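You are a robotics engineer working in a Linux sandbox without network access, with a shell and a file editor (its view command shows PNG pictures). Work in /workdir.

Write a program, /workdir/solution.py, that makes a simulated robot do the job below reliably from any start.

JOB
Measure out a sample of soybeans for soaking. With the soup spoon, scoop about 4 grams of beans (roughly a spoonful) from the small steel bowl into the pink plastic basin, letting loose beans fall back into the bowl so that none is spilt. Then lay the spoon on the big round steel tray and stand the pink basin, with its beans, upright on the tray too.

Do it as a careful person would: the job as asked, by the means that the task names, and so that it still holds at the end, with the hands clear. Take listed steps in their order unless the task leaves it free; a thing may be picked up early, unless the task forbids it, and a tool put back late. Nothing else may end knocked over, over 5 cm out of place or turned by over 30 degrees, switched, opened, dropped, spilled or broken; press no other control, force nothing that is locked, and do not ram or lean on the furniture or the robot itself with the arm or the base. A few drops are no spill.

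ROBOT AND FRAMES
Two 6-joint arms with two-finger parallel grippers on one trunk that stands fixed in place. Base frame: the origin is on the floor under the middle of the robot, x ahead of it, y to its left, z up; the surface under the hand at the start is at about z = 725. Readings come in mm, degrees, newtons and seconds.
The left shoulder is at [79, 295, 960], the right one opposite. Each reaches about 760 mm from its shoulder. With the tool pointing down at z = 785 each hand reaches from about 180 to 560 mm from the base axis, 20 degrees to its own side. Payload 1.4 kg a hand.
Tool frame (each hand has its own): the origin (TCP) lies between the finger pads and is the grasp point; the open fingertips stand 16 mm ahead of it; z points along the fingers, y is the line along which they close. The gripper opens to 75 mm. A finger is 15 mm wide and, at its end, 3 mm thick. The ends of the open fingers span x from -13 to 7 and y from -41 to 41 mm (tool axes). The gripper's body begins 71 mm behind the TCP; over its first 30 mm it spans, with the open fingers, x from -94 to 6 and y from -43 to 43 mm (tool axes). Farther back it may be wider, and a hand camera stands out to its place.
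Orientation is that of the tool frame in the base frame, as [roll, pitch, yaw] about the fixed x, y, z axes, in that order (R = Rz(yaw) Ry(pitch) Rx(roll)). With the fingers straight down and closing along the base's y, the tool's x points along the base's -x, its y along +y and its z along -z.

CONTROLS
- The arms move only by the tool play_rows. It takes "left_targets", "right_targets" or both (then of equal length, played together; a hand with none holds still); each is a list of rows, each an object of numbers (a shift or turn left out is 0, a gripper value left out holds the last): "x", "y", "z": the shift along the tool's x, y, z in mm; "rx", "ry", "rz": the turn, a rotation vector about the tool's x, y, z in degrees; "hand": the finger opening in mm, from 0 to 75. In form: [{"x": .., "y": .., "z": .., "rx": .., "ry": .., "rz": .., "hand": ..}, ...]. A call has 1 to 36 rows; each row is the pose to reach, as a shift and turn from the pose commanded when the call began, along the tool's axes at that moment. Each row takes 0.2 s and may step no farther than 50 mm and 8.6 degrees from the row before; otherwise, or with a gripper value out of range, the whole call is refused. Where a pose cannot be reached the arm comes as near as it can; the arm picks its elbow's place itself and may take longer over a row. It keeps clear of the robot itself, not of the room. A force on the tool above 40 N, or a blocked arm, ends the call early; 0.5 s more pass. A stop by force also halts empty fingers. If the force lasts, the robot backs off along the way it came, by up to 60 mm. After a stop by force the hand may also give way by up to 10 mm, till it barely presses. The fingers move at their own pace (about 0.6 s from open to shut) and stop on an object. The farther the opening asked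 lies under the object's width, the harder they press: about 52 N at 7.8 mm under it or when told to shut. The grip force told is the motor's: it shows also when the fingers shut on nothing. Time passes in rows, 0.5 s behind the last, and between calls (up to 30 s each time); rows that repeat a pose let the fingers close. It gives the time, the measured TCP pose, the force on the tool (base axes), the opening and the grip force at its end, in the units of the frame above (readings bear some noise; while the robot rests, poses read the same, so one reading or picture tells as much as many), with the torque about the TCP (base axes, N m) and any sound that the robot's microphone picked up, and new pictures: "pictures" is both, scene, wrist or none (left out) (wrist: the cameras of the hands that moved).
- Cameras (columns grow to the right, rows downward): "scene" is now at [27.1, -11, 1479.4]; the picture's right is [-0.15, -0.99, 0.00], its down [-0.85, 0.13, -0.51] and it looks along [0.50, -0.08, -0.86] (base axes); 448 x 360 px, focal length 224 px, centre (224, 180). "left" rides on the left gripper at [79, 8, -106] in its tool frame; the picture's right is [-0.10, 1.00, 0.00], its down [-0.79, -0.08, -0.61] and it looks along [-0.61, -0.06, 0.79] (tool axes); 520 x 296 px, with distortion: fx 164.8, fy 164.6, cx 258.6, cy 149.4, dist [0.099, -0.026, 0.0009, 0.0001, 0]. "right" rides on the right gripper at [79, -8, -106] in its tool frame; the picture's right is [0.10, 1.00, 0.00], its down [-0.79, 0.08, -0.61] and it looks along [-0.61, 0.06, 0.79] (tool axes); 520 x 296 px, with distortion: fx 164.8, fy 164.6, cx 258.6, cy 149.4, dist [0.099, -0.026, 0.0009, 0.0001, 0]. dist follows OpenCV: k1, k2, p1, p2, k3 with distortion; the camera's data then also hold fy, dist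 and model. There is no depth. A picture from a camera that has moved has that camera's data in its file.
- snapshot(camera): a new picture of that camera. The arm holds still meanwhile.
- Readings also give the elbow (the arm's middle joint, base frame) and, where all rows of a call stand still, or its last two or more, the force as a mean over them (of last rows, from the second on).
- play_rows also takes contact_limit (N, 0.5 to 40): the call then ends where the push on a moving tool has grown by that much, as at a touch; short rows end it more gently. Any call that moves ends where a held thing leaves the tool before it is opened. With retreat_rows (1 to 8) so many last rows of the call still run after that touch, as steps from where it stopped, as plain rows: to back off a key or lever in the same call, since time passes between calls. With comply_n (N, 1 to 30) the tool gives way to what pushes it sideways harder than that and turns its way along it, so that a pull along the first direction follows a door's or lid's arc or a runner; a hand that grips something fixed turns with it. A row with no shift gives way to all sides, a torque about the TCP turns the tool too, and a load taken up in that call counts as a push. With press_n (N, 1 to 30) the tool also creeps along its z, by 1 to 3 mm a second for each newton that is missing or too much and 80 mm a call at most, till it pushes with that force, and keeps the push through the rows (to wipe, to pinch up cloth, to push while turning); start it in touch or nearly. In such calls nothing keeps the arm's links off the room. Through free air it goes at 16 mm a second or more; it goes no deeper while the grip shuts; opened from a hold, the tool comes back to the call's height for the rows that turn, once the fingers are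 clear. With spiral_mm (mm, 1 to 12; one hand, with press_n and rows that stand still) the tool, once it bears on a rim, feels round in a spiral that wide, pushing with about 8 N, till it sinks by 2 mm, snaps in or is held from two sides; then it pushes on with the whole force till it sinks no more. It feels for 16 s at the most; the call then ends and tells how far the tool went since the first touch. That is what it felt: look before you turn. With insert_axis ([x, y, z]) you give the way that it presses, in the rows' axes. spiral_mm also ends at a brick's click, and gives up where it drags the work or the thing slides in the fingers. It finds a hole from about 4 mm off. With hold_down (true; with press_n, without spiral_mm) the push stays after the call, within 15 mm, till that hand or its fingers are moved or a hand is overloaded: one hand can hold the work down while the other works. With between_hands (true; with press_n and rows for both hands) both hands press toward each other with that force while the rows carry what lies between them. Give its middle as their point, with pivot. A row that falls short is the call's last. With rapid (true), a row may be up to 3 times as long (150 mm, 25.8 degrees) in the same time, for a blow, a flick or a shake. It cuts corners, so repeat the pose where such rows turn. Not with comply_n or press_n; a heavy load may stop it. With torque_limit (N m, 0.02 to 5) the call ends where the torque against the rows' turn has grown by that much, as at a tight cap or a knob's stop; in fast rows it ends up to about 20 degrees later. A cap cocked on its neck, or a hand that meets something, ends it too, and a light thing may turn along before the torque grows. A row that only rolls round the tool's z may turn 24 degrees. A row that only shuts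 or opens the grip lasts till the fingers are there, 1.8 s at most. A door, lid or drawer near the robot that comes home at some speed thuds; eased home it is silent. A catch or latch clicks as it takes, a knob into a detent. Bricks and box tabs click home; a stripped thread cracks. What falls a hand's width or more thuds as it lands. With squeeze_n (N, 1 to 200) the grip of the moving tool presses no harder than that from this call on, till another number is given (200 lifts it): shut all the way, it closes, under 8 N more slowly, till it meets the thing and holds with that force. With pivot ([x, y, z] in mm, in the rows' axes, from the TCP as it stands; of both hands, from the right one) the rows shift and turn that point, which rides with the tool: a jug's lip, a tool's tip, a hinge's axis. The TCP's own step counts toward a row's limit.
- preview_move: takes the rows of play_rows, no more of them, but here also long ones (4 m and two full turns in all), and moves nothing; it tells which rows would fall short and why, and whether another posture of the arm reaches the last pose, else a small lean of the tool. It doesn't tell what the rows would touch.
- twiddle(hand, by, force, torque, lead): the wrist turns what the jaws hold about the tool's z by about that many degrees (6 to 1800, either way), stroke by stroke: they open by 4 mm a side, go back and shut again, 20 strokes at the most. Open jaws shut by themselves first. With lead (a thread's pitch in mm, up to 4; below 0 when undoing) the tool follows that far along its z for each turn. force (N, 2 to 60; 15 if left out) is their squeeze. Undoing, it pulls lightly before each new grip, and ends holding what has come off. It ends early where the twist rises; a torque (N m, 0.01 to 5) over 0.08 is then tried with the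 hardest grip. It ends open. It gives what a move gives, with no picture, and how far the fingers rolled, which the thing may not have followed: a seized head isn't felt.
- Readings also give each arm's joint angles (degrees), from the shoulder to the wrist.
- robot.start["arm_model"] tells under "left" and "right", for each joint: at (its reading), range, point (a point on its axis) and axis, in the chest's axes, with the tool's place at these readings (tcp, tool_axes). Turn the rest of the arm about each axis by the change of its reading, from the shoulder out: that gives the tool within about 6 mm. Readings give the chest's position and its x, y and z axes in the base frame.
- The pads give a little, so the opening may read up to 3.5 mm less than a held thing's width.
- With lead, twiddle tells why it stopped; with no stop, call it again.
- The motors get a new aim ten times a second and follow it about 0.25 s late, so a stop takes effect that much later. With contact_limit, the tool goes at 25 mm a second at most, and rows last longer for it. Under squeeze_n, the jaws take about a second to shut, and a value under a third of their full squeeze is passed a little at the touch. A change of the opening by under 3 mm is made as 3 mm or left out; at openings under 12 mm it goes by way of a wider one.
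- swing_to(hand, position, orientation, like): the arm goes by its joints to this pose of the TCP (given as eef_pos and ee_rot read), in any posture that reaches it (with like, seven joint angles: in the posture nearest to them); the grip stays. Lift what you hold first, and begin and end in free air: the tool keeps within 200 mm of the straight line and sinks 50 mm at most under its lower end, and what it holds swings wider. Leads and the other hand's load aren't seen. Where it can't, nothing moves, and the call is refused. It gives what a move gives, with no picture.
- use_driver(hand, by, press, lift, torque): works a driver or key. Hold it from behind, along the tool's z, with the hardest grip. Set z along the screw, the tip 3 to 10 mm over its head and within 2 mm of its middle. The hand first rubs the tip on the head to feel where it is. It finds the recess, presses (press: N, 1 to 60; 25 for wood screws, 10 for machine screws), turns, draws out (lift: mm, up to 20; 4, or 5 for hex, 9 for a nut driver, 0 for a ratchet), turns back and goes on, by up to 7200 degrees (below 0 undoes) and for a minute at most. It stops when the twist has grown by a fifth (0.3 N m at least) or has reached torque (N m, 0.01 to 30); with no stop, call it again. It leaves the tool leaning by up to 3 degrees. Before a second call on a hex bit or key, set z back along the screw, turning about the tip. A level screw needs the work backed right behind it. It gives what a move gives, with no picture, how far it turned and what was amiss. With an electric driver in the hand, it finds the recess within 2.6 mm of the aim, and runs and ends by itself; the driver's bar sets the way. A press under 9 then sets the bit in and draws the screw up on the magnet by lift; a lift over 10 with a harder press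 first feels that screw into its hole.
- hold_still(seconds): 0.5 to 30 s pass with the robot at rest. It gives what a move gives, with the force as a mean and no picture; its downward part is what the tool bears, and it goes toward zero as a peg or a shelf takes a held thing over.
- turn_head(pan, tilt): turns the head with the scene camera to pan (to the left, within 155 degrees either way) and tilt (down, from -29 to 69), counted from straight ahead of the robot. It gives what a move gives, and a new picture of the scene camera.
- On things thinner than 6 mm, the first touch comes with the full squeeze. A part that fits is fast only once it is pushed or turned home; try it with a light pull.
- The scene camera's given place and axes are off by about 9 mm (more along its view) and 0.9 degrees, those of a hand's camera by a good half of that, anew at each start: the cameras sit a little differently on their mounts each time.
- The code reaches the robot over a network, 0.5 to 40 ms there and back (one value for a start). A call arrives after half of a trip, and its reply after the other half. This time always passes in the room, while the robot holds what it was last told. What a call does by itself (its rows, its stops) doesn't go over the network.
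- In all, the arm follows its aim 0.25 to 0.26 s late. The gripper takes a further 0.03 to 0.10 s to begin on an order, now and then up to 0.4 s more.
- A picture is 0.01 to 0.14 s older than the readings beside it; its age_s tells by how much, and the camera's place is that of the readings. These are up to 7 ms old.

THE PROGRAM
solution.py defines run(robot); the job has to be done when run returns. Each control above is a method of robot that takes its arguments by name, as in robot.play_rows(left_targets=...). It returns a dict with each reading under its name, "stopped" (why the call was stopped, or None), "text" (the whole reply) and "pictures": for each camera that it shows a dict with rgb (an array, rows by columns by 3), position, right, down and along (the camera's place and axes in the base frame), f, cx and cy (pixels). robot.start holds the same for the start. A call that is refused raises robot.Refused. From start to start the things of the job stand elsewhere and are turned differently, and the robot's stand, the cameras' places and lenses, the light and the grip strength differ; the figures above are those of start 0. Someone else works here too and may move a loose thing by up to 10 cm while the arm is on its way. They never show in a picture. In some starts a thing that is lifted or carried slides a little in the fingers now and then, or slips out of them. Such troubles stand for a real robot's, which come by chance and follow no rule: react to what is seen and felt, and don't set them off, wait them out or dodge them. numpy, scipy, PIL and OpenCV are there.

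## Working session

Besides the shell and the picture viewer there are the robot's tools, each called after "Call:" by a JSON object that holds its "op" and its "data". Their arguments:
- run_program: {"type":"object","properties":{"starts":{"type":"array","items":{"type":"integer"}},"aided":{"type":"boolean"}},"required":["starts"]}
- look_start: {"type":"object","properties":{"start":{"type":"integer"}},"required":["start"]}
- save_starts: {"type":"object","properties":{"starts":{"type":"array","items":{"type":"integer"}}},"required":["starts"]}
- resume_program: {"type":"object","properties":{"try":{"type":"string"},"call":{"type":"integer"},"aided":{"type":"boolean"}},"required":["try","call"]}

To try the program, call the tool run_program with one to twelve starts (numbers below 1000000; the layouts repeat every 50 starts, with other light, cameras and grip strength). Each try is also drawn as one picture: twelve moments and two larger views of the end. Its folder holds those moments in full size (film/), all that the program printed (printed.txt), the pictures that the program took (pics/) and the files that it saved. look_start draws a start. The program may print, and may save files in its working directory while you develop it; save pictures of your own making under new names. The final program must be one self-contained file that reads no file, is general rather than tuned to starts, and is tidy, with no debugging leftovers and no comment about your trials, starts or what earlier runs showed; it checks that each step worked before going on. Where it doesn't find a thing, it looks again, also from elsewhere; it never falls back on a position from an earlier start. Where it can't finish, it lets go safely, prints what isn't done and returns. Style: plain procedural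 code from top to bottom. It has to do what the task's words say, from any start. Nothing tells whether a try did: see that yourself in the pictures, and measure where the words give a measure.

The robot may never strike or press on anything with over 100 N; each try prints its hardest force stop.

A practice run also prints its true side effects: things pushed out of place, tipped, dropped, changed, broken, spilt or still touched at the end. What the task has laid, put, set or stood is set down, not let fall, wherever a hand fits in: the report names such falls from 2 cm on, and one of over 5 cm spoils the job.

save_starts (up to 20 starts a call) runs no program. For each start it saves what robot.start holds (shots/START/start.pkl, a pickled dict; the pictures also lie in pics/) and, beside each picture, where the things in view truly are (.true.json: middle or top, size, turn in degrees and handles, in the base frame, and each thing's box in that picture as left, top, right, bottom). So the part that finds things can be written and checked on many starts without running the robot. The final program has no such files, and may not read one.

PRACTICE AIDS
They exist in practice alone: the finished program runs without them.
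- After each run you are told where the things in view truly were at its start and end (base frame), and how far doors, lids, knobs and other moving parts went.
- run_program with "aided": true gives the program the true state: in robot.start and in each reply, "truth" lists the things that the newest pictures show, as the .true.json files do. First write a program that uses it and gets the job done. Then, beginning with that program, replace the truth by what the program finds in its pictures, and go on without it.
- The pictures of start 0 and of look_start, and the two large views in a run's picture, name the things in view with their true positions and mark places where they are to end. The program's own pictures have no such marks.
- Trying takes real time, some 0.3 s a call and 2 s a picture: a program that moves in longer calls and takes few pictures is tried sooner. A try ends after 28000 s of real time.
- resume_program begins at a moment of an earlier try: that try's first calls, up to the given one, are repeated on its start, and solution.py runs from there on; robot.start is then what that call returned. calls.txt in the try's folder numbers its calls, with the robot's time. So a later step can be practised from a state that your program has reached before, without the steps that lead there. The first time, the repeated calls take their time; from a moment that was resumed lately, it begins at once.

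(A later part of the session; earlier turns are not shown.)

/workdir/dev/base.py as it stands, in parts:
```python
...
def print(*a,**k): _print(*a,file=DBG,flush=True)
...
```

```bash
cd /workdir; cat src/core.py
```

```text
"""Spoons about 4 g of soybeans from the bowl into the basin, then puts the spoon and the basin on the tray.

The left arm does the work. The head's camera finds the things, the hand's camera places them exactly and counts
the beans, and whatever is taken up or set down is lowered till the arm feels the ground.
"""
from functools import lru_cache
from itertools import product
from types import SimpleNamespace

import cv2
import numpy as np
from scipy import ndimage
from scipy.spatial.transform import Rotation

# Lengths are in mm and angles in degrees. A pose is a 4 x 4 matrix.
TABLE = 725.0
TRAY_FLOOR = TABLE + 4

# The round things: the rim's height and the radii of its clear edges, the outer one first.
HEIGHT = {"bowl": 60.0, "basin": 51.0, "tray": 19.0}
RADII = {"bowl": (68.0, 60.0), "basin": (77.0,), "tray": (171.0,)}
BASIN_FLOOR, BASIN_SLOPE = 49.0, 22.0

# The spoon's frame lies under its middle, x toward the dish and z up.
TIP = np.array([67.5, 0.0, 13.0])
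DISH = np.array([41.5, 0.0, 0.0])

# A bean's mass in grams and the area that it covers.
BEAN_MASS, BEAN_AREA = 0.54, 56.0
BEANS_WANTED = 4 / BEAN_MASS

# The left arm: its shoulder, its joints' ranges less a margin and their lag by friction, and in the tool's frame
# its wrist, its camera and the end of its shut fingers.
SHOULDER = np.array([60.0, 300.0, 960.0])
LOWEST = np.array([-145, -85, 28, -86, 10, -116.0])
HIGHEST = np.array([170, 115, 172, 86, 170, 116.0])
LAG = np.array([0.2, 0.65, 0.5, 0.3, 0.25, 0.25])
WRIST = np.array([-44.0, 0.0, -166.5])
CAMERA = np.array([79.0, 8.0, -106.0])
FINGERTIP = np.array([-2.0, 0.0, 16.0])

# What is known about the robot and the things; begin() sets it up.
now = SimpleNamespace()


class Failed(Exception):
    """The job cannot go on."""


class Interrupted(Exception):
    """A step has to begin again: the arm met something, lost what it held or does not see what it expected."""


# ---------------------------------------------------------------- geometry

def rx(angle):
    c, s = np.cos(np.radians(angle)), np.sin(np.radians(angle))
    return np.array([[1, 0, 0], [0, c, -s], [0, s, c]])


def ry(angle):
    c, s = np.cos(np.radians(angle)), np.sin(np.radians(angle))
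    return np.array([[c, 0, s], [0, 1, 0], [-s, 0, c]])


def rz(angle):
    c, s = np.cos(np.radians(angle)), np.sin(np.radians(angle))
    return np.array([[c, -s, 0], [s, c, 0], [0, 0, 1]])


def pose(position, rotation):
    result = np.eye(4)
    result[:3, :3], result[:3, 3] = rotation, position
    return result


def upright(position, heading, z=TABLE):
    return pose([position[0], position[1], z], rz(heading))


def shifted(place, shift):
    return pose(place[:3, 3] + shift, place[:3, :3])


def raised(place, height):
    return shifted(place, [0, 0, height])


def along_fingers(tool, distance):
    return tool @ pose([0, 0, distance], np.eye(3))


def apply(place, points):
    return np.asarray(points) @ place[:3, :3].T + place[:3, 3]


def toward(heading):
    return rz(heading)[:, 0]


def bearing(vector):
    return np.degrees(np.arctan2(vector[1], vector[0]))


def outward(point):
    """The heading from the left shoulder to a point."""
    return bearing(point - SHOULDER)


def flat_distance(a, b):
    return np.hypot(a[..., 0] - b[..., 0], a[..., 1] - b[..., 1])


def turn_between(a, b):
    return np.degrees(np.arccos(np.clip((np.sum(a[:3, :3] * b[:3, :3]) - 1) / 2, -1, 1)))


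def downward(heading, tilt=0.0, lean=0.0):
    """Fingers down with the camera's side toward heading, tilted that way and leant sideways."""
    return rz(heading) @ rx(lean) @ ry(-tilt) @ np.diag([1.0, -1.0, -1.0])


def between(a, b, step, turn):
    """Poses along the straight way from a to b, without a."""
    vector = Rotation.from_matrix(a[:3, :3].T @ b[:3, :3]).as_rotvec()
    count = int(np.ceil(max(np.linalg.norm(b[:3, 3] - a[:3, 3]) / step, turn_between(a, b) / turn, 1)))
    return [pose(a[:3, 3] + (b[:3, 3] - a[:3, 3]) * part,
                 a[:3, :3] @ Rotation.from_rotvec(vector * part).as_matrix())
            for part in np.arange(1, count + 1) / count]


def ring(radius, z, count=24, stretch=1.0, phase=0.0):
    """Points of a level circle, or of an ellipse stretched along x."""
    angles = np.arange(count) * 2 * np.pi / count + phase
    return np.c_[stretch * radius * np.cos(angles), radius * np.sin(angles), np.full(count, z)]


def dish_ring(grow=0.0, count=24, phase=0.0):
    """The rim of the spoon's dish, in the spoon's frame."""
    return ring(19.8 + grow, 13, count, (26 + grow) / (19.8 + grow), phase) + DISH


def hinge_of(grip):
    """The point of the held thing that lies between the fingers."""
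    return np.array([grip[0, 3], 0, 12]) if now.held == "spoon" else grip[:3, 3]


def swung(grip, pitch, roll=0):
    """The grip after the held thing has swung between the fingers; with a positive pitch the spoon's dish sinks."""
    hinge, turn = hinge_of(grip), ry(-pitch) @ rx(roll)
    return pose(hinge - turn @ hinge, turn) @ grip


def skin(name):
    """Points on the outside of a thing, in its own frame."""
    if name == "spoon":
        return np.concatenate([dish_ring(0, 8), [DISH, (0, 0, 10), (-35, 0, 10), (-67.5, 0, 10)]])
    return np.concatenate([ring(RADII[name][0], HEIGHT[name]), ring(RADII[name][0] - 25, 0)])


# ---------------------------------------------------------------- the left arm

def tool_at(joints):
    swing, shoulder, elbow, wrist, side, roll = joints
    point = ([20, 0, 0] + 264 * ry(shoulder)[:, 2] + 252.2 * ry(shoulder + elbow - 13.77)[:, 2]
             + 74 * ry(shoulder + elbow + wrist)[:, 2])
    rotation = rz(-swing) @ ry(shoulder + elbow + wrist) @ rx(90 - side) @ rz(-roll)
    return pose(SHOULDER + rz(-swing) @ point - rotation @ WRIST, rotation)


def joints_for(tool):
    """The joint angles that put the tool there, or None."""
    centre = apply(tool, WRIST) - SHOULDER
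    swing = -bearing(centre)
    axes, centre = rz(swing) @ tool[:3, :3], rz(swing) @ centre
    pitch = np.degrees(np.arctan2(axes[0, 2], axes[2, 2])) % 360
    out, _, up = centre - [20, 0, 0] - 74 * ry(pitch)[:, 2]
    cosine = (out ** 2 + up ** 2 - 264 ** 2 - 252.2 ** 2) / (2 * 264 * 252.2)
    if abs(cosine) > 1:
        return None
    shoulder = bearing([up, out]) - bearing([264 + 252.2 * cosine, 252.2 * np.sqrt(1 - cosine ** 2)])
    elbow = np.degrees(np.arccos(cosine)) + 13.77
    joints = np.array([swing, shoulder, elbow, pitch - shoulder - elbow,
                       np.degrees(np.arccos(np.clip(-axes[1, 2], -1, 1))), bearing(ry(pitch)[:, 0] @ axes)])
    return joints if (joints > LOWEST).all() and (joints < HIGHEST).all() else None


def reachable(tools):
    """Whether the arm can take these poses with its wrist clear of the table."""
    return all(apply(tool, WRIST)[2] > TABLE + 110 and joints_for(tool) is not None for tool in tools)


@lru_cache(maxsize=None)
def hand_points(opening):
    """Points on the skin of the fingers, the gripper, the wrist and the camera, in the tool's frame."""
    points = []
    for z, back, thick in ((16, -10, 3), (0, -26, 8), (-18, -48, 15), (-35, -72, 24), (-52, -96, 32), (-85, -96, 32)):
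        for x in np.linspace(back, 6, 2 + int(-back / 25)):
            points += [(x, side * (opening / 2 + out), z) for side in (-1, 1) for out in (0, thick)]
    for angle in range(0, 360, 45):
        points += [[-44, 0, z] + 45 * toward(angle) for z in (-120, -170, -215)]
        points += [[90, 8, -120] + 22 * turn @ toward(angle) for turn in (np.eye(3), rx(90))]
    return np.array(points + [(20, 8, -120), (50, 8, -120)], float)


def clearance(points, ignore=()):
    """How near the points come to the round things, the table and the robot's base plate."""
    points = np.reshape(points, (-1, 3))
    gaps = [np.maximum(points[:, 0] - 166, points[:, 2] - 850)]
    if "table" not in ignore:
        gaps.append(points[:, 2] - TABLE)
    for name, centre in now.places.items():
        if name not in ignore and name != now.held:
            out = flat_distance(points, centre) - RADII[name][0]
            out = np.abs(out + 10) - 10 if name == "tray" else out
            up = points[:, 2] - TABLE - HEIGHT[name]
            gaps.append(np.where((out > 0) & (up > 0), np.hypot(out, up), np.maximum(out, up)))
    return np.min(gaps)


def room(tools, opening, ignore=()):
    """The hand's least clearance at these poses; very negative where one is out of reach."""
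    if not reachable(tools):
        return -1000.0
    return clearance([apply(tool, hand_points(opening)) for tool in tools], ignore)


# ---------------------------------------------------------------- moving

def read_tool():
    reading = now.reading
    return pose(reading["left_eef_pos"], Rotation.from_euler("xyz", reading["left_ee_rot"], degrees=True).as_matrix())


def read_joints():
    return np.delete(now.reading["left_joint angles"], 2)


def read_opening():
    return round(now.reading["left_grip_width"])


def play(commands, opening=None):
    """Sends poses as rows. After an early end the arm's command is taken to be where it stands."""
    for first in range(0, len(commands), 36):
        rows = []
        for command in commands[first:first + 36]:
            change = np.linalg.inv(now.command) @ command
            numbers = [*change[:3, 3], *Rotation.from_matrix(change[:3, :3]).as_rotvec(degrees=True)]
            rows.append(dict(zip(("x", "y", "z", "rx", "ry", "rz"), map(float, numbers))))
            if opening is not None:
                rows[-1]["hand"] = float(opening)
        now.reading = now.robot.play_rows(left_targets=rows)
        now.command = command
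        if now.reading["stopped"]:
            now.command = now.aim = read_tool()
            raise Interrupted(now.reading["stopped"])


def follow(way, opening=None):
    """Runs through a list of joint angles, leading each joint by its lag."""
    commands, last, lead = [], read_joints(), np.zeros(6)
    for joints in way:
        lead = np.where(np.abs(joints - last) > 0.05, np.sign(joints - last) * LAG, lead)
        commands += between(commands[-1] if commands else now.command, tool_at(joints + lead), 48, 8.4)
        last = joints
    now.aim = tool_at(way[-1])
    play(commands, opening)
    dbg("   want", now.aim[:3, 3], "off", read_tool()[:3, 3] - now.aim[:3, 3])


def joint_way(stops, step=38.0, turn=7.0):
    """Evenly spaced joint angles through a list of postures, without the first."""
    way = []
    for start, goal in zip(stops, stops[1:]):
        tools = [tool_at(joints) for joints in np.linspace(start, goal, 9)]
        count = 8 * max(max(np.linalg.norm(a[:3, 3] - b[:3, 3]) / step, turn_between(a, b) / turn)
                        for a, b in zip(tools, tools[1:]))
        way += list(np.linspace(start, goal, int(count) + 2)[1:])
    return way


def glide(tools, step=20.0, turn=4.0):
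    """Moves the tool in straight lines through the given poses."""
    way = [joints_for(tool) for a, b in zip([now.aim] + tools, tools) for tool in between(a, b, step, turn)]
    if way[-1] is None:
        raise Interrupted("a pose is out of reach")
    follow([joints for joints in way if joints is not None])


def move_by(shift, step=20.0):
    """Moves the tool straight by a shift, as far as the arm reaches."""
    tools = [shifted(now.aim, part) for part in np.linspace(np.zeros(3), shift, 6)[1:]]
    tools = [tool for tool in tools if reachable([tool])]
    if tools:
        glide(tools[-1:], step)


def rise(height):
    move_by([0, 0, height])


def travel(goal, opening=None):
    """Moves the tool to a pose through free air, in an arc as high as the things on the way ask for."""
    start, end = read_joints(), joints_for(goal)
    if end is None:
        raise Interrupted("a pose is out of reach")
    points = hand_points(max(read_opening(), opening or 0))
    if now.held:
        points = np.concatenate([points, apply(np.linalg.inv(now.grip), skin(now.held))])
    ends = [apply(tool_at(joints), points) for joints in (start, end)]
    spare = [clearance(skin_at_end) - 4 for skin_at_end in ends]
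    options = []
    for lift in (0, 5, 10, 16, 24, 34):
        up = np.array([0, -lift, 0, 0, 0, 0])
        way = joint_way([start, start + up, end + up, end] if lift else [start, end])
        worst = 0
        for joints in way:
            here = apply(tool_at(joints), points)
            away = [np.linalg.norm(here - skin_at_end, axis=1).mean() for skin_at_end in ends]
            worst = min(worst, clearance(here) - min(35, *(gap + 0.2 * far for gap, far in zip(spare, away))))
        options.append((worst, way))
        if worst == 0:
            break
    follow(max(options, key=lambda option: option[0])[1], opening)


def touch_down(tool):
    """Lowers the tool to a pose, and on till it or what it holds bears lightly on the ground."""
    glide([raised(tool, 20)], step=10)
    trailing = np.clip(read_tool()[2, 3] - now.aim[2, 3], 0, 4)
    for depth in range(-6, 44, 7):
        glide([raised(tool, -depth)], step=4)
        held_up = read_tool()[2, 3] - now.aim[2, 3] - trailing
        if held_up > 11:
            rise(held_up - 6)
        if held_up > 4:
            return
    raise Interrupted("the hand finds no ground")


def set_fingers(opening):
    play([now.command] * 3, opening)
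    return now.reading["left_grip_width"]


def let_go(opening):
    now.held, now.loaded = None, False
    set_fingers(opening)
```

```bash
cd /workdir; sed -n 345,432p src/main.py; cat dev/flip.py
```

```text
    if len(way) < 8:
        raise Interrupted(f"the spoon cannot be tipped over the {name}")
    return way


def carry_to(tool):
    """Moves the spoon gently, without tipping it."""
    glide([tool], step=16, turn=4)


def hold_over(name):
    """Takes the spoon to above the bowl or the basin and gives the number of beans in it."""
    view = approach(name, lambda: carry_to(tool_at(tipping_way(name)[0, 3:])))
    dbg("LOAD", name, f"{beans_in_spoon(view):.1f}")
    return beans_in_spoon(view)


def tip(name):
    """Tips the spoon over the bowl or the basin below it, waits for the beans to fall and comes back above the rim."""
    stops = list(tipping_way(name)[:, 3:])
    tag("tip")
    follow(joint_way([read_joints()] + stops, 25, 5.5) + stops[-1:] * 2)
    now.loaded = False
    follow(joint_way(stops[::-1]))
    dbg("TIP", name)


def scoop(depth):
    """Takes a spoonful and leans it over the bowl, farther than on the way to the basin, so loose beans fall back."""
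    carrying_lean = tipping_way("basin")[0, 2]
    approach("bowl", lambda: travel(scooping_stroke(depth)[0]))
    stroke = scooping_stroke(depth)
    pitch, turn, lean = tipping_way("bowl")[2, :3]
    tag("scoop")
    now.loaded = True
    glide(stroke[1:2])
    glide(stroke[2:], step=7, turn=3.5)
    for sideways in (min(lean, carrying_lean) - 10, lean):
        tool = spoon_over(now.places["bowl"], turn, sideways, 13, HEIGHT["bowl"] + 13, pitch)
        if room([tool], 11) > 5:
            glide([tool], step=12)
            return


def unload():
    """Tips loose beans in the held spoon back into the bowl."""
    if now.loaded:
        now.loaded = False
        hold_over("bowl")
        tip("bowl")


def counting_pose(side_first):
    """A tool pose beside the basin from which the hand's camera sees all its floor past the spoon."""
    centre = now.places["basin"]
    here = outward(centre)
    options = []
    for turn in range(50, 181, 5):
        for lean in (0, -10, -20):
            for side in (-1, 1):
                rotation = rz(here + turn) @ rx(lean) @ ry(20)
                spoon = pose(centre - rotation @ [45, 100 * side, -80], rotation)
                tool = spoon @ now.grip
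                slant = flat_distance(apply(tool, CAMERA), centre)
                if slant < 150 and room([tool], 11) > 12 and clearance(apply(spoon, skin("spoon"))) > 12:
                    cost = turn_between(tool, now.aim) - lean + max(0, slant - 115) + 100 * (side != side_first)
                    options.append((cost, tool))
    if not options:
        raise Interrupted("the basin's floor cannot be seen")
    return min(options, key=lambda option: option[0])[1]


def count_beans():
    """Notes the number of beans in the basin and gives the number that are still in the spoon."""
    for side in (-1, -1, 1):
        view = approach("basin", lambda: carry_to(counting_pose(side)))
        count = beans_in_basin(view)
        dbg("COUNT", count, f"{beans_in_spoon(view):.1f}")
        if count is not None:
            now.count = count
            return beans_in_spoon(view)
    raise Interrupted("the basin's floor is hidden")


def turn_spoon_over():
    """Stands the held spoon on its tip at a free place, a little past upright, and lets it lie over that way."""
    options = []
    for distance, heading, turn in product(range(250, 520, 25), range(-50, 15, 5), range(90, 181, 10)):


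# practice only: turn the spoon over on purpose, several times, and then let the job go on with it upside down
_measure = measure_out; _n = [0]
def measure_out():
    while _n[0] < 3:
        take_spoon(); _n[0] += 1
        turn_spoon_over()
        s = now.robot.truth.get("soup spoon"); dbg("FLIPPED", _n[0], s and (s["centre"], s["yaw"], s["tilt"]))
    _measure()
```

```bash
cd /workdir; grep -n "TEXT\|RECOVER\|FLIP" runs/039_start514/dbg.txt | head -40 | cut -c1-220
```

```text
40:FLIP 42.0052614258639 [299.9  90.5 816.3] [318.3 131.4 725. ] -114.99999999999997
54:FLIPPED 1 ([321.0, 140.0, 729.0], 155.0, 174)
85:FLIP 41.889436196568546 [288.2  55.  816.5] [296.7  98.4 725. ] -100.0
97:   TEXT ["left hand out of reach, approached as far as the arm can: row 1 (row 1: the arm can't take that pose from this posture; short by 0.0 mm and 3.0 degrees)"]
100:FLIPPED 2 ([297.0, 110.0, 731.0], -9.0, 0)
153:FLIP 41.837549834637315 [289.2  52.7 810.9] [296.7  98.4 725. ] -100.0
167:FLIPPED 3 ([300.0, 100.0, 729.0], 169.0, 174)
210:   TEXT ['left hand out of reach, approached as far as the arm can: row 1 (row 1: joint 6 at its end (1 is at the shoulder); short by 11.0 mm and 3.0 degrees)']
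214:RECOVER the bowl is not seen
218:   TEXT ['left hand out of reach, approached as far as the arm can: row 1 (row 1: joint 6 at its end (1 is at the shoulder); short by 47.0 mm and 4.0 degrees)']
225:   TEXT ['left hand out of reach, approached as far as the arm can: row 1 (row 1: joint 6 at its end (1 is at the shoulder); short by 15.0 mm and 8.0 degrees)']
240:   TEXT ['left hand out of reach, approached as far as the arm can: row 3 (row 3: joint 6 at its end (1 is at the shoulder); short by 14.0 mm and 3.0 degrees)']
246:RECOVER the basin's floor is hidden
250:   TEXT ['left hand out of reach, approached as far as the arm can: row 1 (row 1: joint 6 at its end (1 is at the shoulder); short by 24.0 mm and 8.0 degrees)']
257:   TEXT ['left hand out of reach, approached as far as the arm can: row 1 (row 1: joint 6 at its end (1 is at the shoulder); short by 16.0 mm and 8.0 degrees)']
272:   TEXT ['left hand out of reach, approached as far as the arm can: row 2 (row 2: joint 6 at its end (1 is at the shoulder); short by 17.0 mm and 3.0 degrees)']
278:RECOVER the basin's floor is hidden
282:   TEXT ['left hand out of reach, approached as far as the arm can: row 1 (row 1: joint 6 at its end (1 is at the shoulder); short by 23.0 mm and 8.0 degrees)']
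289:   TEXT ['left hand out of reach, approached as far as the arm can: row 1 (row 1: joint 6 at its end (1 is at the shoulder); short by 17.0 mm and 8.0 degrees)']
304:   TEXT ['left hand out of reach, approached as far as the arm can: row 2 (row 2: joint 6 at its end (1 is at the shoulder); short by 17.0 mm and 3.0 degrees)']
310:RECOVER the basin's floor is hidden
314:   TEXT ['left hand out of reach, approached as far as the arm can: row 1 (row 1: joint 6 at its end (1 is at the shoulder); short by 24.0 mm and 8.0 degrees)']
321:   TEXT ['left hand out of reach, approached as far as the arm can: row 1 (row 1: joint 6 at its end (1 is at the shoulder); short by 17.0 mm and 8.0 degrees)']
336:   TEXT ['left hand out of reach, approached as far as the arm can: row 2 (row 2: joint 6 at its end (1 is at the shoulder); short by 9.0 mm and 2.0 degrees)']
342:RECOVER the basin's floor is hidden
346:   TEXT ['left hand out of reach, approached as far as the arm can: row 1 (row 1: joint 6 at its end (1 is at the shoulder); short by 22.0 mm and 7.0 degrees)']
353:   TEXT ['left hand out of reach, approached as far as the arm can: row 1 (row 1: joint 6 at its end (1 is at the shoulder); short by 19.0 mm and 8.0 degrees)']
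368:   TEXT ['left hand out of reach, approached as far as the arm can: row 1 (row 1: joint 6 at its end (1 is at the shoulder); short by 7.0 mm and 2.0 degrees)']
374:RECOVER the basin's floor is hidden
378:   TEXT ['left hand out of reach, approached as far as the arm can: row 1 (row 1: joint 6 at its end (1 is at the shoulder); short by 22.0 mm and 7.0 degrees)']
385:   TEXT ['left hand out of reach, approached as far as the arm can: row 1 (row 1: joint 6 at its end (1 is at the shoulder); short by 19.0 mm and 8.0 degrees)']
400:   TEXT ['left hand out of reach, approached as far as the arm can: row 2 (row 2: joint 6 at its end (1 is at the shoulder); short by 18.0 mm and 4.0 degrees)']
406:RECOVER the basin's floor is hidden
410:   TEXT ['left hand out of reach, approached as far as the arm can: row 1 (row 1: joint 6 at its end (1 is at the shoulder); short by 23.0 mm and 8.0 degrees)']
417:   TEXT ['left hand out of reach, approached as far as the arm can: row 1 (row 1: joint 6 at its end (1 is at the shoulder); short by 19.0 mm and 8.0 degrees)']
432:   TEXT ['left hand out of reach, approached as far as the arm can: row 1 (row 1: joint 6 at its end (1 is at the shoulder); short by 7.0 mm and 2.0 degrees)']
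438:RECOVER the basin's floor is hidden
442:   TEXT ['left hand out of reach, approached as far as the arm can: row 1 (row 1: joint 6 at its end (1 is at the shoulder); short by 23.0 mm and 7.0 degrees)']
449:   TEXT ['left hand out of reach, approached as far as the arm can: row 1 (row 1: joint 6 at its end (1 is at the shoulder); short by 20.0 mm and 8.0 degrees)']
464:   TEXT ['left hand out of reach, approached as far as the arm can: row 2 (row 2: joint 6 at its end (1 is at the shoulder); short by 17.0 mm and 4.0 degrees)']
```

```bash
cd /workdir; sed -n 170,226p runs/039_start514/dbg.txt | cut -c1-200; cat src/devtail.py; grep -n "" runs/039_start514/calls.txt | sed -n 66,90p | cut -c1-250
```

```text
[75] snapshot hover t=None p=None F=None w=None
   round bowl [425.3  -3.  720.7] 0.36 0.72 0.55
   round basin [516.8 165.3 722.6] 0.78 0.88 0.87
   spoon [ 301.2  101.4  726.5 -100.5] 0.60
GRIP [-25.    0.   18.9] 0.0 74.65020594230958
[76] play_rows near t=121.1 p=[306.4, 126.4, 821.5] F=[1.9, 0.4, 1.8] w=33.8
   want [305.8 126.  823.9] off [ 0.6  0.4 -2.4]
[77] play_rows near t=122.2 p=[304.0, 123.3, 762.7] F=[-0.1, 0.6, 3.6] w=33.8
   want [305.8 126.  767.9] off [-1.8 -2.7 -5.2]
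[78] snapshot near t=None p=None F=None w=None
   round bowl [428.   -5.9 718.4] 0.15 0.66 0.31
   round basin [519.4 162.1 721.1] 0.17 0.69 0.28
   confirm [ 299.9   95.3  721.1 -100.7] 0.66 1.00
[79] play_rows grasp t=124.2 p=[306.8, 116.5, 763.5] F=[-0.8, 1.8, -0.6] w=33.8
   want [304.5 119.9 763.9] off [ 2.3 -3.4 -0.4]
[80] play_rows grasp t=125.6 p=[301.8, 117.5, 745.5] F=[-1.0, 0.6, 1.7] w=33.8
   want [304.5 119.9 749.9] off [-2.7 -2.4 -4.4]
[81] play_rows grasp t=126.5 p=[306.2, 115.8, 743.4] F=[-4.1, 2.8, 5.9] w=34.0
   want [304.5 119.9 742.9] off [ 1.7 -4.1  0.5]
[82] play_rows grasp t=127.5 p=[306.3, 115.9, 743.0] F=[-4.6, 6.0, 11.9] w=34.1
   want [304.5 119.9 735.9] off [ 1.8 -4.   7.1]
[83] play_rows grasp t=129.0 p=[305.5, 112.6, 742.8] F=[-2.5, 3.5, 8.8] w=10.7
[84] play_rows grasp t=130.6 p=[306.0, 118.0, 824.1] F=[-0.6, -1.0, -2.3] w=10.7
   want [304.5 119.9 825.9] off [ 1.5 -1.9 -1.8]
[85] snapshot lifted t=None p=None F=None w=None
   grip [-4.3 -2.1 -1.9] [0.  5.3 2.2] 0.74 0.80
   round bowl [425.6  -2.9 723.7] 0.52 0.78 0.83
   round basin [517.8 163.2 723.4] 0.59 0.85 0.71
[86] play_rows lifted t=138.9 p=[428.7, 218.5, 834.7] F=[-2.7, 0.4, -0.7] w=10.7
   want [427.5 218.2 841.1] off [ 1.2  0.3 -6.4]
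[87] play_rows lifted t=139.6 p=[429.6, 217.6, 834.6] F=[-2.5, 2.5, -0.1] w=10.7
   want [427.5 218.2 841.1] off [ 2.1 -0.6 -6.5]
[88] snapshot at basin t=None p=None F=None w=None
   grip [ 1.7  0.7 -1.9] [-0.  -0.2 -0.7] 0.73 0.86
   round basin [513.9 157.7 723.4] 0.71 0.87 0.83
   beans 0.0 0
COUNT 0 0.0
WAY basin [[20, 70, 0], [30, 85, -10], [40, 90, -10], [50, 100, -10], [60, 110, -10], [70, 115, -10], [80, 130, 0], [90, 130, 0], [100, 130, 0], [110, 130, 0], [120, 125, 0]]
STROKE 67 0 0.0
[89] play_rows at basin t=141.1 p=[435.9, 213.7, 852.3] F=[3.2, -1.9, -0.8] w=10.7
   TEXT ['left hand out of reach, approached as far as the arm can: row 1 (row 1: joint 6 at its end (1 is at the shoulder); short by 11.0 mm and 3.0 degrees)']
   want [380.7 -24.7 841.8] off [ 55.2 238.4  10.5]
[90] snapshot at bowl t=None p=None F=None w=None
   grip [ 0.6  0.6 -0.4] [-0.  -0.4 -0.4] 0.76 0.84
RECOVER the bowl is not seen
[91] play_rows recover t=142.1 p=[434.6, 218.2, 888.9] F=[2.9, -2.1, -0.7] w=10.7
   want [380.7 -24.7 871.8] off [ 53.9 242.9  17.1]
[92] play_rows survey t=142.9 p=[434.6, 218.2, 888.9] F=[0.6, -1.9, -1.7] w=10.7
   TEXT ['left hand out of reach, approached as far as the arm can: row 1 (row 1: joint 6 at its end (1 is at the shoulder); short by 47.0 mm and 4.0 degrees)']
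   want [250. 480. 960.] off [ 184.6 -261.8  -71.1]
[93] snapshot survey t=None p=None F=None w=None
   round tray [ 362.7 -220.1  725. ] 0.79 0.79 1.00
   round bowl [420.8   9.5 725. ] 0.74 0.75 1.00
   round basin [507.5 173.4 725. ] 0.59 0.53 1.00
[94] play_rows survey t=144.1 p=[434.5, 217.7, 889.3] F=[2.5, -0.8, -1.1] w=10.7
   TEXT ['left hand out of reach, approached as far as the arm can: row 1 (row 1: joint 6 at its end (1 is at the shoulder); short by 15.0 mm and 8.0 degrees)']
   want [426.7  99.5 844. ] off [  7.8 118.2  45.3]


import pickle, builtins
np.set_printoptions(precision=1, suppress=True, linewidth=170)
_LOG = []; _DBG = open("dbg.txt", "w"); _TAG = [""]
def dbg(*a): builtins.print(*a, file=_DBG, flush=True)
def tag(t): _TAG[0] = t
class _Proxy:
    def __init__(s, r): s.r = r; s.start = r.start; s.Refused = r.Refused; _LOG.append(("start", None, r.start)); s.truth = {t["name"]: t for t in r.start.get("truth", [])}
    def __getattr__(s, name):
        def call(**k):
            r = getattr(s.r, name)(**k); _LOG.append((_TAG[0], dict(getattr(now, "places", {})), r))
            s.truth.update({t["name"]: t for t in r.get("truth", [])})
            dbg(f"[{len(_LOG)-1}] {name} {_TAG[0]} t={r.get('time_s')} p={r.get('left_eef_pos')} F={r.get('left_wrist_force')} w={r.get('left_grip_width')}" + (f" STOP {r['stopped']}" if r.get("stopped") else ""))
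            if r.get("stopped") or "short" in r.get("text", "") or "sound" in r.get("text", "") or "heard" in r.get("text", ""): dbg("   TEXT", [l for l in r["text"].split("\n") if not l.startswith(("left_", "right_", "chest", "head", "time_s", "left joints"))])
            return r
        return call
_run = run
def run(robot):
    try: _run(_Proxy(robot))
    except Exception:
        import traceback; dbg(traceback.format_exc()); raise
    finally: pickle.dump(_LOG, open("log.pkl", "wb"))
66:66 98.1 s snapshot
67:67 104.6 s play_rows
68:68 106.2 s play_rows
69:69 107.5 s play_rows
70:70 108.5 s play_rows
71:71 109.4 s play_rows
72:72 111.2 s play_rows
73:73 112.7 s play_rows
74:74 118.7 s play_rows
75:75 118.7 s snapshot
76:76 121.1 s play_rows
77:77 122.2 s play_rows
78:78 122.2 s snapshot
79:79 124.2 s play_rows
80:80 125.6 s play_rows
81:81 126.5 s play_rows
82:82 127.5 s play_rows
83:83 129.0 s play_rows
84:84 130.6 s play_rows
85:85 130.6 s snapshot
86:86 138.9 s play_rows
87:87 139.6 s play_rows
88:88 139.7 s snapshot
89:89 141.1 s play_rows
90:90 141.1 s snapshot
```

```bash
cd /workdir; cat > dev/t60.py <<'E'
import pickle,sys
L=pickle.load(open(sys.argv[1]+'/log.pkl','rb'))
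for i in range(int(sys.argv[2]),int(sys.argv[3])):
    t,p,r=L[i]
    if 'left_joint angles' in r: print(i,t,r['left_joint angles'],r['left_eef_pos'],r['left_ee_rot'],r.get('stopped'))
print([ (j['at'],j['range']) for j in L[0][2]['arm_model']['left']['joints']] if 'joints' in L[0][2]['arm_model']['left'] else L[0][2]['arm_model']['left'])
E
python3 dev/t60.py runs/039_start514 60 104 | cut -c1-400; python3 - <<'E'
import pickle
L=pickle.load(open('/workdir/runs/039_start514/log.pkl','rb'))
print(L[89][2]['text'])
E
```

```text
60 grasp [-9.2, 36.8, 0.0, 131.5, 24.9, 59.9, 63.3] [298.5, 219.6, 755.3] [-178.8, -32.6, -104.4] None
61 grasp [-8.7, 39.6, 0.0, 131.6, 22.0, 59.8, 63.7] [296.2, 217.2, 742.5] [-179.2, -32.7, -104.2] None
62 grasp [-9.2, 40.7, 0.0, 130.7, 22.7, 58.9, 63.6] [297.8, 217.5, 741.5] [-179.6, -33.8, -103.4] None
63 grasp [-9.6, 41.4, 0.0, 130.4, 23.0, 58.2, 63.6] [298.1, 217.3, 741.1] [180.0, -34.7, -102.6] None
64 grasp [-9.6, 41.5, 0.0, 130.3, 22.6, 57.7, 63.4] [299.2, 216.7, 741.0] [-179.4, -35.0, -103.0] None
65 grasp [-9.4, 24.4, 0.0, 130.4, 37.8, 59.3, 63.1] [301.9, 219.7, 816.2] [-177.9, -32.9, -104.6] None
67 flip [23.3, 7.9, 0.0, 139.5, 5.3, 25.5, -60.8] [285.0, 57.6, 877.3] [178.5, 67.5, 77.5] None
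68 flip [23.8, 18.9, 0.0, 142.1, -8.8, 25.6, -59.6] [286.8, 53.9, 828.3] [179.9, 67.6, 78.7] None
69 flip [23.8, 21.8, 0.0, 142.8, -12.7, 25.7, -59.6] [286.1, 54.7, 814.9] [179.7, 67.5, 78.7] None
70 flip [23.8, 23.1, 0.0, 142.9, -14.3, 25.6, -59.5] [287.1, 53.8, 810.7] [179.2, 67.7, 78.1] None
71 flip [23.8, 24.6, 0.0, 142.8, -17.2, 24.1, -59.0] [288.5, 49.9, 809.9] [177.0, 69.2, 75.6] None
72 flip [23.8, 24.5, 0.0, 142.8, -17.2, 23.9, -58.9] [288.3, 49.8, 810.8] [177.0, 69.4, 75.5] None
73 flip [23.4, 5.9, 0.0, 137.2, 9.6, 25.2, -60.7] [287.2, 55.6, 893.7] [179.0, 67.8, 77.7] None
74 hover [-0.2, 19.0, 0.0, 130.2, 36.7, 57.5, 76.6] [313.6, 175.6, 840.7] [-178.4, -32.9, -101.9] None
76 near [10.2, 20.5, 0.0, 134.2, 24.3, 57.1, 88.2] [306.4, 126.4, 821.5] [-177.7, -32.8, -102.9] None
77 near [10.9, 33.3, 0.0, 135.4, 10.8, 57.1, 89.0] [304.0, 123.3, 762.7] [-178.6, -32.9, -102.5] None
79 grasp [12.2, 33.3, 0.0, 134.8, 10.2, 57.1, 90.5] [306.8, 116.5, 763.5] [-178.3, -32.9, -102.7] None
80 grasp [12.2, 37.2, 0.0, 135.1, 6.8, 57.1, 90.5] [301.8, 117.5, 745.5] [-179.3, -32.9, -102.2] None
81 grasp [12.4, 38.0, 0.0, 134.5, 6.0, 57.1, 90.7] [306.2, 115.8, 743.4] [-178.6, -32.9, -102.5] None
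82 grasp [11.9, 38.7, 0.0, 134.3, 5.9, 56.0, 90.8] [306.3, 115.9, 743.0] [-179.2, -34.0, -101.7] None
83 grasp [12.3, 39.1, 0.0, 134.4, 4.7, 55.2, 90.7] [305.5, 112.6, 742.8] [-178.4, -34.8, -102.6] None
84 grasp [11.8, 20.2, 0.0, 134.0, 24.1, 56.9, 90.3] [306.0, 118.0, 824.1] [-178.2, -33.1, -102.6] None
86 lifted [23.1, 20.1, 0.0, 120.1, 30.5, 100.7, -117.3] [428.7, 218.5, 834.7] [176.4, -13.8, 41.0] None
87 lifted [23.1, 20.3, 0.0, 119.7, 30.7, 100.8, -117.2] [429.6, 217.6, 834.6] [176.4, -13.8, 41.0] None
89 at basin [22.7, 16.7, 0.0, 120.8, 28.8, 99.4, -117.3] [435.9, 213.7, 852.3] [171.8, -14.4, 42.2] None
91 recover [21.9, 11.2, 0.0, 118.6, 35.1, 98.7, -117.7] [434.6, 218.2, 888.9] [170.3, -14.5, 42.8] None
92 survey [21.9, 11.2, 0.0, 118.6, 35.1, 98.8, -117.7] [434.6, 218.2, 888.9] [170.4, -14.5, 42.8] None
94 survey [22.0, 11.1, 0.0, 118.6, 35.1, 98.8, -117.6] [434.5, 217.7, 889.3] [170.3, -14.6, 42.8] None
95 survey [22.0, 11.1, 0.0, 118.6, 35.1, 98.8, -117.6] [434.6, 217.8, 889.3] [170.3, -14.6, 42.8] None
97 at basin [22.2, 11.1, 0.0, 118.6, 35.3, 98.8, -117.6] [434.2, 216.7, 889.9] [170.3, -14.6, 42.6] None
99 at basin [23.6, 11.8, 0.0, 114.8, 34.4, 96.5, -117.6] [451.6, 191.6, 905.3] [165.7, -14.3, 41.7] None
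101 recover [23.9, 11.3, 0.0, 112.5, 38.4, 96.5, -117.7] [449.1, 190.3, 915.3] [166.8, -13.8, 41.0] None
102 survey [24.0, 11.1, 0.0, 112.5, 38.3, 96.5, -117.6] [449.3, 189.7, 916.4] [166.7, -13.9, 41.0] None
{'at': [17.52, 15.79, 0.0, 97.21, 66.68, 89.6, 17.45], 'range': [[-148.0, 173.0], [-88.0, 118.0], [0.0, 0.0], [2.0, 175.0], [-88.0, 88.0], [2.0, 178.0], [-118.0, 118.0]], 'point': [[60.0, 300.0, -40.9], [79.1, 294.0, 0.0], [79.1, 294.0, 0.0], [147.6, 272.3, 254.0], [385.0, 197.4, 213.5], [423.1, 185.4, 139.7], [385.5, 197.0, 104.2]], 'axis': [[0.0, 0.0, -1.0], [0.301, 0.9536, 0.0], [0.0, 0.0, 0.0]
time_s: 141.1
left_eef_pos: [435.9, 213.7, 852.3]
left_ee_rot: [171.8, -14.4, 42.2]
left_wrist_force: [3.2, -1.9, -0.8]
left_moment: [0.01, 0.02, 0.08]
left_grip_width: 10.7
left_gripper_force: 56.4
left_joint angles: [22.7, 16.7, 0.0, 120.8, 28.8, 99.4, -117.3]
left_elbow: [148.0, 262.9, 1212.9]
left hand out of reach, approached as far as the arm can: row 1 (row 1: joint 6 at its end (1 is at the shoulder); short by 11.0 mm and 3.0 degrees)
right_eef_pos: [229.3, -450.6, 999.6]
right_ee_rot: [-179.6, 0.0, 150.1]
right_wrist_force: [0.5, -0.1, 0.2]
right_moment: [-0.02, 0.06, -0.04]
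right_grip_width: 75.0
right_gripper_force: 0.0
right_joint angles: [-39.5, -0.4, 0.0, 100.6, 79.8, 90.4, -9.6]
right_elbow: [74.1, -311.1, 1224.0]
left joints allow a turn about the tool's z of: [0.0, -240.0]
chest position: [-0.0, -0.0, 960.0]
chest axes: [[1.0, 0.0, 0.0], [0.0, 1.0, 0.0], [0.0, 0.0, 1.0]]
head pan, tilt: [5.6, 65.7]
```

```bash
cd /workdir; grep -l "out of reach, appr" runs/*/dbg.txt | wc -l; ls runs/*/dbg.txt | wc -l; for f in $(grep -l "out of reach, appr" runs/*/dbg.txt | grep -v 039_start514); do echo $f $(grep -c "out of reach, appr" $f); grep -A1 "out of reach, appr" $f | head -4 | cut -c1-230; done | tail -70
```

```text
8
154
runs/016_start44/dbg.txt 1
   TEXT ["left hand out of reach, approached as far as the arm can: row 10 (row 10: the arm would meet the robot's body; short by 10.0 mm and 1.0 degrees)"]
   want [294.3  -0.2 832.7] off [  5.1   2.6 -11.7]
runs/027_start115/dbg.txt 1
   TEXT ["left hand out of reach, approached as far as the arm can: row 1 (row 1: the arm can't take that pose from this posture; short by 0.0 mm and 3.0 degrees)"]
[529] play_rows stand t=1039.4 p=[333.3, -162.0, 842.5] F=[2.8, -3.1, -1.8] w=33.5
runs/029_start115/dbg.txt 1
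   TEXT ["left hand out of reach, approached as far as the arm can: row 1 (row 1: the arm can't take that pose from this posture; short by 0.0 mm and 3.0 degrees)"]
[105] play_rows stand t=198.1 p=[338.0, -161.6, 842.3] F=[3.9, -3.3, -1.5] w=34.3
runs/029_start138/dbg.txt 2
   TEXT ['left hand out of reach, approached as far as the arm can: row 1 (row 1: joint 4 at its end (1 is at the shoulder); short by 15.0 mm and 3.0 degrees)', 'hardest press of base, trunk or arm so far: 47 N', 'stops so far: 11
   want [250. 480. 960.] off [  97.6 -102.2 -105.2]
--
   TEXT ['left hand out of reach, approached as far as the arm can: row 4 (row 4: joint 5 at its end (1 is at the shoulder); short by 8.0 mm and 7.0 degrees)', 'the left forearm leant on something, up to 15 N', 'hardest press of b
runs/030_start147/dbg.txt 2
   TEXT ['left hand out of reach, approached as far as the arm can: row 1 (row 1: the arm is stretched; short by 0.0 mm and 4.0 degrees)']
[145] play_rows lay t=305.3 p=[435.3, -225.8, 836.3] F=[2.6, -3.5, -2.3] w=30.0
--
   TEXT ["left hand out of reach, approached as far as the arm can: row 1 (row 1: the arm can't take that pose from this posture; short by 0.0 mm and 3.0 degrees)"]
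runs/032_start203/dbg.txt 1
   TEXT ["left hand out of reach, approached as far as the arm can: row 1 (row 1: the arm would meet the robot's body; short by 9.0 mm and 1.0 degrees)"]
   want [272.   80.8 759.8] off [ 0.7 -0.8  6.8]
runs/035_start345/dbg.txt 1
   TEXT ["left hand out of reach, approached as far as the arm can: row 1 (row 1: the arm can't take that pose from this posture; short by 0.0 mm and 5.0 degrees)"]
[137] play_rows recover t=198.9 p=[478.1, 183.5, 845.3] F=[4.8, -1.6, 0.4] w=33.8
```

```bash
cd /workdir; sed -n 86,102p runs/039_start514/dbg.txt | cut -c1-220; for s in 503 509 522; do echo == $s; grep "FLIP\|RECOVER\|SLIDE\|FINAL\|RECOUNT" runs/039_start$s/dbg.txt | cut -c1-150; done
```

```text
[38] play_rows flip t=58.3 p=[287.3, 55.7, 884.1] F=[2.5, -0.3, -2.6] w=10.8
   want [288.2  55.  886.5] off [-0.9  0.7 -2.4]
[39] play_rows flip t=59.9 p=[287.9, 56.8, 833.9] F=[0.2, -0.7, 2.1] w=10.8
   want [288.2  55.  836.5] off [-0.3  1.8 -2.6]
[40] play_rows flip t=61.2 p=[285.4, 56.1, 819.3] F=[-2.0, 1.0, 4.1] w=10.8
   want [288.2  55.  822.5] off [-2.8  1.1 -3.2]
[41] play_rows flip t=62.1 p=[288.3, 55.4, 818.7] F=[1.6, 0.6, 3.9] w=10.7
   want [288.2  55.  815.5] off [0.1 0.4 3.2]
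[42] play_rows flip t=63.1 p=[287.4, 50.8, 817.8] F=[-0.7, 1.5, 7.4] w=10.7
   want [288.2  55.  808.5] off [-0.8 -4.2  9.3]
[43] play_rows flip t=64.5 p=[286.6, 51.1, 819.1] F=[-1.2, 0.2, 0.5] w=33.7
   TEXT ["left hand out of reach, approached as far as the arm can: row 1 (row 1: the arm can't take that pose from this posture; short by 0.0 mm and 3.0 degrees)"]
[44] play_rows flip t=66.1 p=[285.6, 60.3, 899.0] F=[-0.2, -1.5, -1.9] w=33.7
   want [288.2  55.  898.5] off [-2.6  5.3  0.5]
FLIPPED 2 ([297.0, 110.0, 731.0], -9.0, 0)
[45] play_rows hover t=72.4 p=[312.4, 176.1, 841.7] F=[-2.2, -0.3, 1.2] w=33.7
   want [309.9 173.4 846.9] off [ 2.5  2.7 -5.2]
== 503
FLIP 42.095088439625414 [361.3  63.6 813.8] [354.7 109.4 725. ] -80.00000000000003
FLIPPED 1 ([355.0, 101.0, 729.0], -169.0, 174)
FLIP 41.910855821110204 [370.4 108.  812.4] [373.1 152.2 725. ] -95.0
FLIPPED 2 ([359.0, 151.0, 731.0], 7.0, 0)
FLIP 41.99954904813327 [351.6  80.9 814.4] [359.  125.4 725. ] -100.0
FLIPPED 3 ([360.0, 127.0, 729.0], 170.0, 174)
FLIP 42.20526899701858 [358.6  78.4 811.8] [354.7 109.4 725. ] -80.00000000000003
RECOVER the spoon was upside down
FINAL 9
RECOUNT 9 9
== 509
FLIP 41.92919837425478 [373.6 106.5 816.8] [384.7 150.1 725. ] -105.0
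FLIPPED 1 ([377.0, 156.0, 729.0], 168.0, 174)
FLIP 42.023521003997445 [351.1  82.4 816.3] [359.  125.4 725. ] -100.0
FLIPPED 2 ([346.0, 125.0, 731.0], -2.0, 0)
FLIP 41.907051655080586 [373.8 106.3 815.7] [384.7 150.1 725. ] -105.0
FLIPPED 3 ([380.0, 156.0, 729.0], 166.0, 175)
FLIP 42.32580461818192 [376.5 119.6 814.7] [384.7 150.1 725. ] -105.0
RECOVER the spoon was upside down
FINAL 7
RECOUNT 7 7
== 522
RECOVER stopped in row 5 (left hand): the held thing left the tool; the commanded pose is now the measured one
RECOVER the spoon has swung in the fingers
FLIP 42.108466360835195 [537.8 307.4 815.7] [496.6 323.1 725. ] -19.999999999999993
FLIPPED 1 ([492.0, 325.0, 729.0], -110.0, 174)
FLIP 42.04670409424572 [537.2 304.6 817.7] [493.5 311.7 725. ] -10.000000000000004
FLIPPED 2 ([490.0, 312.0, 731.0], 79.0, 0)
FLIP 42.06842476838667 [538.3 305.5 817.3] [493.5 311.7 725. ] -10.000000000000004
FLIPPED 3 ([500.0, 304.0, 729.0], -95.0, 174)
RECOVER stopped in row 5 (left hand): the held thing left the tool; the commanded pose is now the measured one
FLIP 42.070944713029974 [475.8 299.2 819.6] [442.5 300.  725. ] -1.4033418597069752e-14
RECOVER the spoon was upside down
RECOVER the spoon is not seen in the fingers
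RECOVER stopped in row 5 (left hand): the held thing left the tool; the commanded pose is now the measured one
FINAL 7
RECOUNT 8 7
```

```bash
cd /workdir; python3 dev/t60.py runs/039_start514 1 60 | cut -c1-140 | head -52
```

```text
1  [17.5, 15.8, 0.0, 97.2, 66.7, 89.6, 17.4] [342.0, 196.1, 933.1] [-179.5, 0.2, 179.9] None
2  [-41.6, 16.2, 0.0, 93.1, 80.4, 91.2, -6.3] [250.0, 479.6, 959.5] [179.9, -9.8, -144.8] None
3 survey [-41.5, 16.8, 0.0, 92.7, 80.6, 91.2, -6.3] [250.8, 480.1, 958.8] [179.9, -10.2, -144.9] None
5 survey [-41.6, 16.7, 0.0, 92.7, 80.8, 91.2, -6.3] [249.7, 479.9, 959.8] [-180.0, -10.2, -144.8] None
7 hover [-28.7, 41.1, 0.0, 91.5, 70.7, 70.8, 37.4] [356.4, 371.3, 846.9] [180.0, -29.9, -109.9] None
9 near [-21.8, 38.1, 0.0, 103.2, 60.3, 68.7, 43.3] [346.3, 318.9, 823.2] [179.6, -30.0, -110.7] None
10 near [-21.8, 46.2, 0.0, 104.6, 50.7, 68.6, 43.6] [346.5, 318.4, 767.3] [179.6, -30.0, -110.5] None
12 grasp [-21.5, 46.9, 0.0, 104.6, 50.1, 68.6, 43.4] [345.7, 316.9, 763.1] [179.6, -30.1, -110.9] None
13 grasp [-21.6, 49.2, 0.0, 104.2, 47.5, 68.5, 43.6] [349.2, 318.6, 748.6] [-179.9, -29.7, -110.8] None
14 grasp [-21.4, 50.5, 0.0, 103.9, 47.3, 68.4, 43.4] [347.1, 316.9, 742.5] [179.7, -30.2, -111.0] None
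15 grasp [-21.8, 50.7, 0.0, 103.8, 47.4, 68.0, 43.4] [347.5, 318.1, 742.3] [179.7, -30.6, -110.4] None
16 grasp [-21.6, 50.9, 0.0, 103.3, 47.2, 67.7, 43.7] [350.8, 317.0, 742.1] [-179.8, -30.6, -110.5] None
17 grasp [-21.2, 38.0, 0.0, 102.7, 60.4, 68.3, 43.6] [350.2, 316.7, 825.3] [-179.8, -29.9, -111.1] None
19 flip [15.9, 24.7, 0.0, 113.6, 64.1, 23.7, -113.6] [298.5, 90.7, 885.7] [-178.5, 68.2, 66.2] None
20 flip [15.5, 32.1, 0.0, 116.9, 54.0, 23.3, -114.7] [298.4, 91.9, 834.7] [-179.4, 68.7, 65.5] None
21 flip [15.8, 34.4, 0.0, 117.5, 51.1, 23.3, -114.1] [296.8, 90.7, 820.3] [-178.0, 68.6, 66.7] None
22 flip [15.5, 35.6, 0.0, 116.9, 50.6, 23.1, -114.9] [300.5, 90.4, 816.0] [180.0, 68.9, 65.0] None
23 flip [15.6, 35.7, 0.0, 117.3, 49.7, 22.3, -114.2] [299.8, 88.9, 815.4] [-179.4, 69.5, 65.9] None
24 flip [15.6, 35.6, 0.0, 117.3, 50.1, 22.2, -114.2] [299.4, 89.3, 816.3] [-178.8, 69.6, 66.6] None
25 flip [15.3, 23.6, 0.0, 112.3, 66.9, 23.0, -115.2] [301.6, 91.2, 898.4] [178.4, 68.9, 63.5] None
26 hover [-1.8, 31.0, 0.0, 108.1, 55.4, 63.4, 59.9] [352.2, 200.9, 847.0] [-179.9, -30.0, -114.9] None
28 near [4.8, 30.1, 0.0, 116.3, 44.7, 62.1, 67.3] [331.9, 163.1, 822.5] [179.9, -29.8, -114.7] None
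29 near [4.8, 39.1, 0.0, 118.1, 33.9, 62.0, 67.7] [330.7, 162.9, 767.5] [179.7, -30.0, -114.2] None
31 grasp [5.0, 39.6, 0.0, 119.2, 32.3, 62.0, 68.5] [327.6, 161.9, 762.2] [179.4, -30.0, -113.6] None
32 grasp [5.0, 42.0, 0.0, 118.6, 29.9, 61.8, 68.8] [331.5, 161.0, 750.2] [-180.0, -29.9, -113.6] None
33 grasp [5.0, 43.7, 0.0, 117.9, 29.3, 61.7, 68.1] [331.5, 161.2, 743.1] [179.9, -30.1, -114.0] None
34 grasp [4.7, 43.9, 0.0, 118.0, 28.8, 61.1, 68.4] [332.0, 160.9, 742.5] [-180.0, -30.7, -113.6] None
35 grasp [4.6, 44.0, 0.0, 118.0, 28.5, 60.8, 68.4] [333.6, 160.5, 742.6] [-179.5, -30.9, -113.6] None
36 grasp [5.2, 29.0, 0.0, 117.2, 44.0, 61.8, 68.7] [331.6, 160.5, 825.6] [-179.7, -29.8, -114.0] None
38 flip [23.5, 7.5, 0.0, 137.8, 7.0, 25.8, -57.8] [287.3, 55.7, 884.1] [-175.2, 67.2, 84.4] None
39 flip [23.2, 17.7, 0.0, 141.2, -5.9, 25.6, -58.1] [287.9, 56.8, 833.9] [-174.1, 67.2, 85.4] None
40 flip [23.5, 20.9, 0.0, 142.1, -10.1, 25.5, -58.0] [285.4, 56.1, 819.3] [-173.9, 67.3, 85.4] None
41 flip [23.1, 21.8, 0.0, 142.3, -12.4, 24.6, -58.0] [288.3, 55.4, 818.7] [-176.4, 68.4, 83.0] None
42 flip [23.3, 23.3, 0.0, 142.2, -14.6, 22.8, -58.1] [287.4, 50.8, 817.8] [-177.9, 70.2, 80.5] None
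43 flip [23.2, 23.2, 0.0, 142.2, -14.3, 22.3, -58.4] [286.6, 51.1, 819.1] [-177.6, 70.6, 80.5] None
44 flip [21.7, 5.4, 0.0, 137.8, 10.2, 22.2, -61.1] [285.6, 60.3, 899.0] [-179.0, 70.2, 79.8] None
45 hover [-0.3, 18.4, 0.0, 130.7, 36.6, 57.6, 76.8] [312.4, 176.1, 841.7] [-178.3, -32.8, -101.7] None
47 near [8.5, 19.3, 0.0, 136.5, 22.9, 56.7, 88.5] [303.9, 134.1, 821.3] [-177.4, -33.2, -101.2] None
48 near [9.3, 32.4, 0.0, 137.1, 10.0, 57.1, 89.3] [302.2, 131.5, 763.2] [-178.9, -32.9, -100.5] None
50 near [8.8, 16.7, 0.0, 134.9, 27.5, 57.1, 88.8] [304.1, 133.4, 835.9] [-178.2, -32.8, -100.8] None
51 hover [-2.8, 17.3, 0.0, 131.0, 37.3, 57.4, 75.3] [314.4, 186.7, 846.0] [-177.1, -32.9, -101.2] None
53 survey [-43.5, 19.3, 0.0, 93.8, 77.1, 88.6, -9.8] [254.0, 489.4, 939.7] [-176.9, -9.7, -146.4] None
55 hover [-20.8, 26.4, 0.0, 122.4, 50.6, 63.1, 50.2] [303.8, 279.9, 832.3] [-178.7, -32.7, -104.7] None
57 near [-10.9, 25.6, 0.0, 129.8, 38.7, 59.8, 60.8] [299.5, 226.9, 812.9] [-178.2, -33.0, -105.1] None
58 near [-9.9, 36.8, 0.0, 131.0, 25.7, 59.9, 62.0] [299.0, 222.7, 756.4] [-178.5, -32.7, -104.9] None
{'at': [17.52, 15.79, 0.0, 97.21, 66.68, 89.6, 17.45], 'range': [[-148.0, 173.0], [-88.0, 118.0], [0.0, 0.0], [2.0, 175.0], [-88.0, 88.0], [
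```

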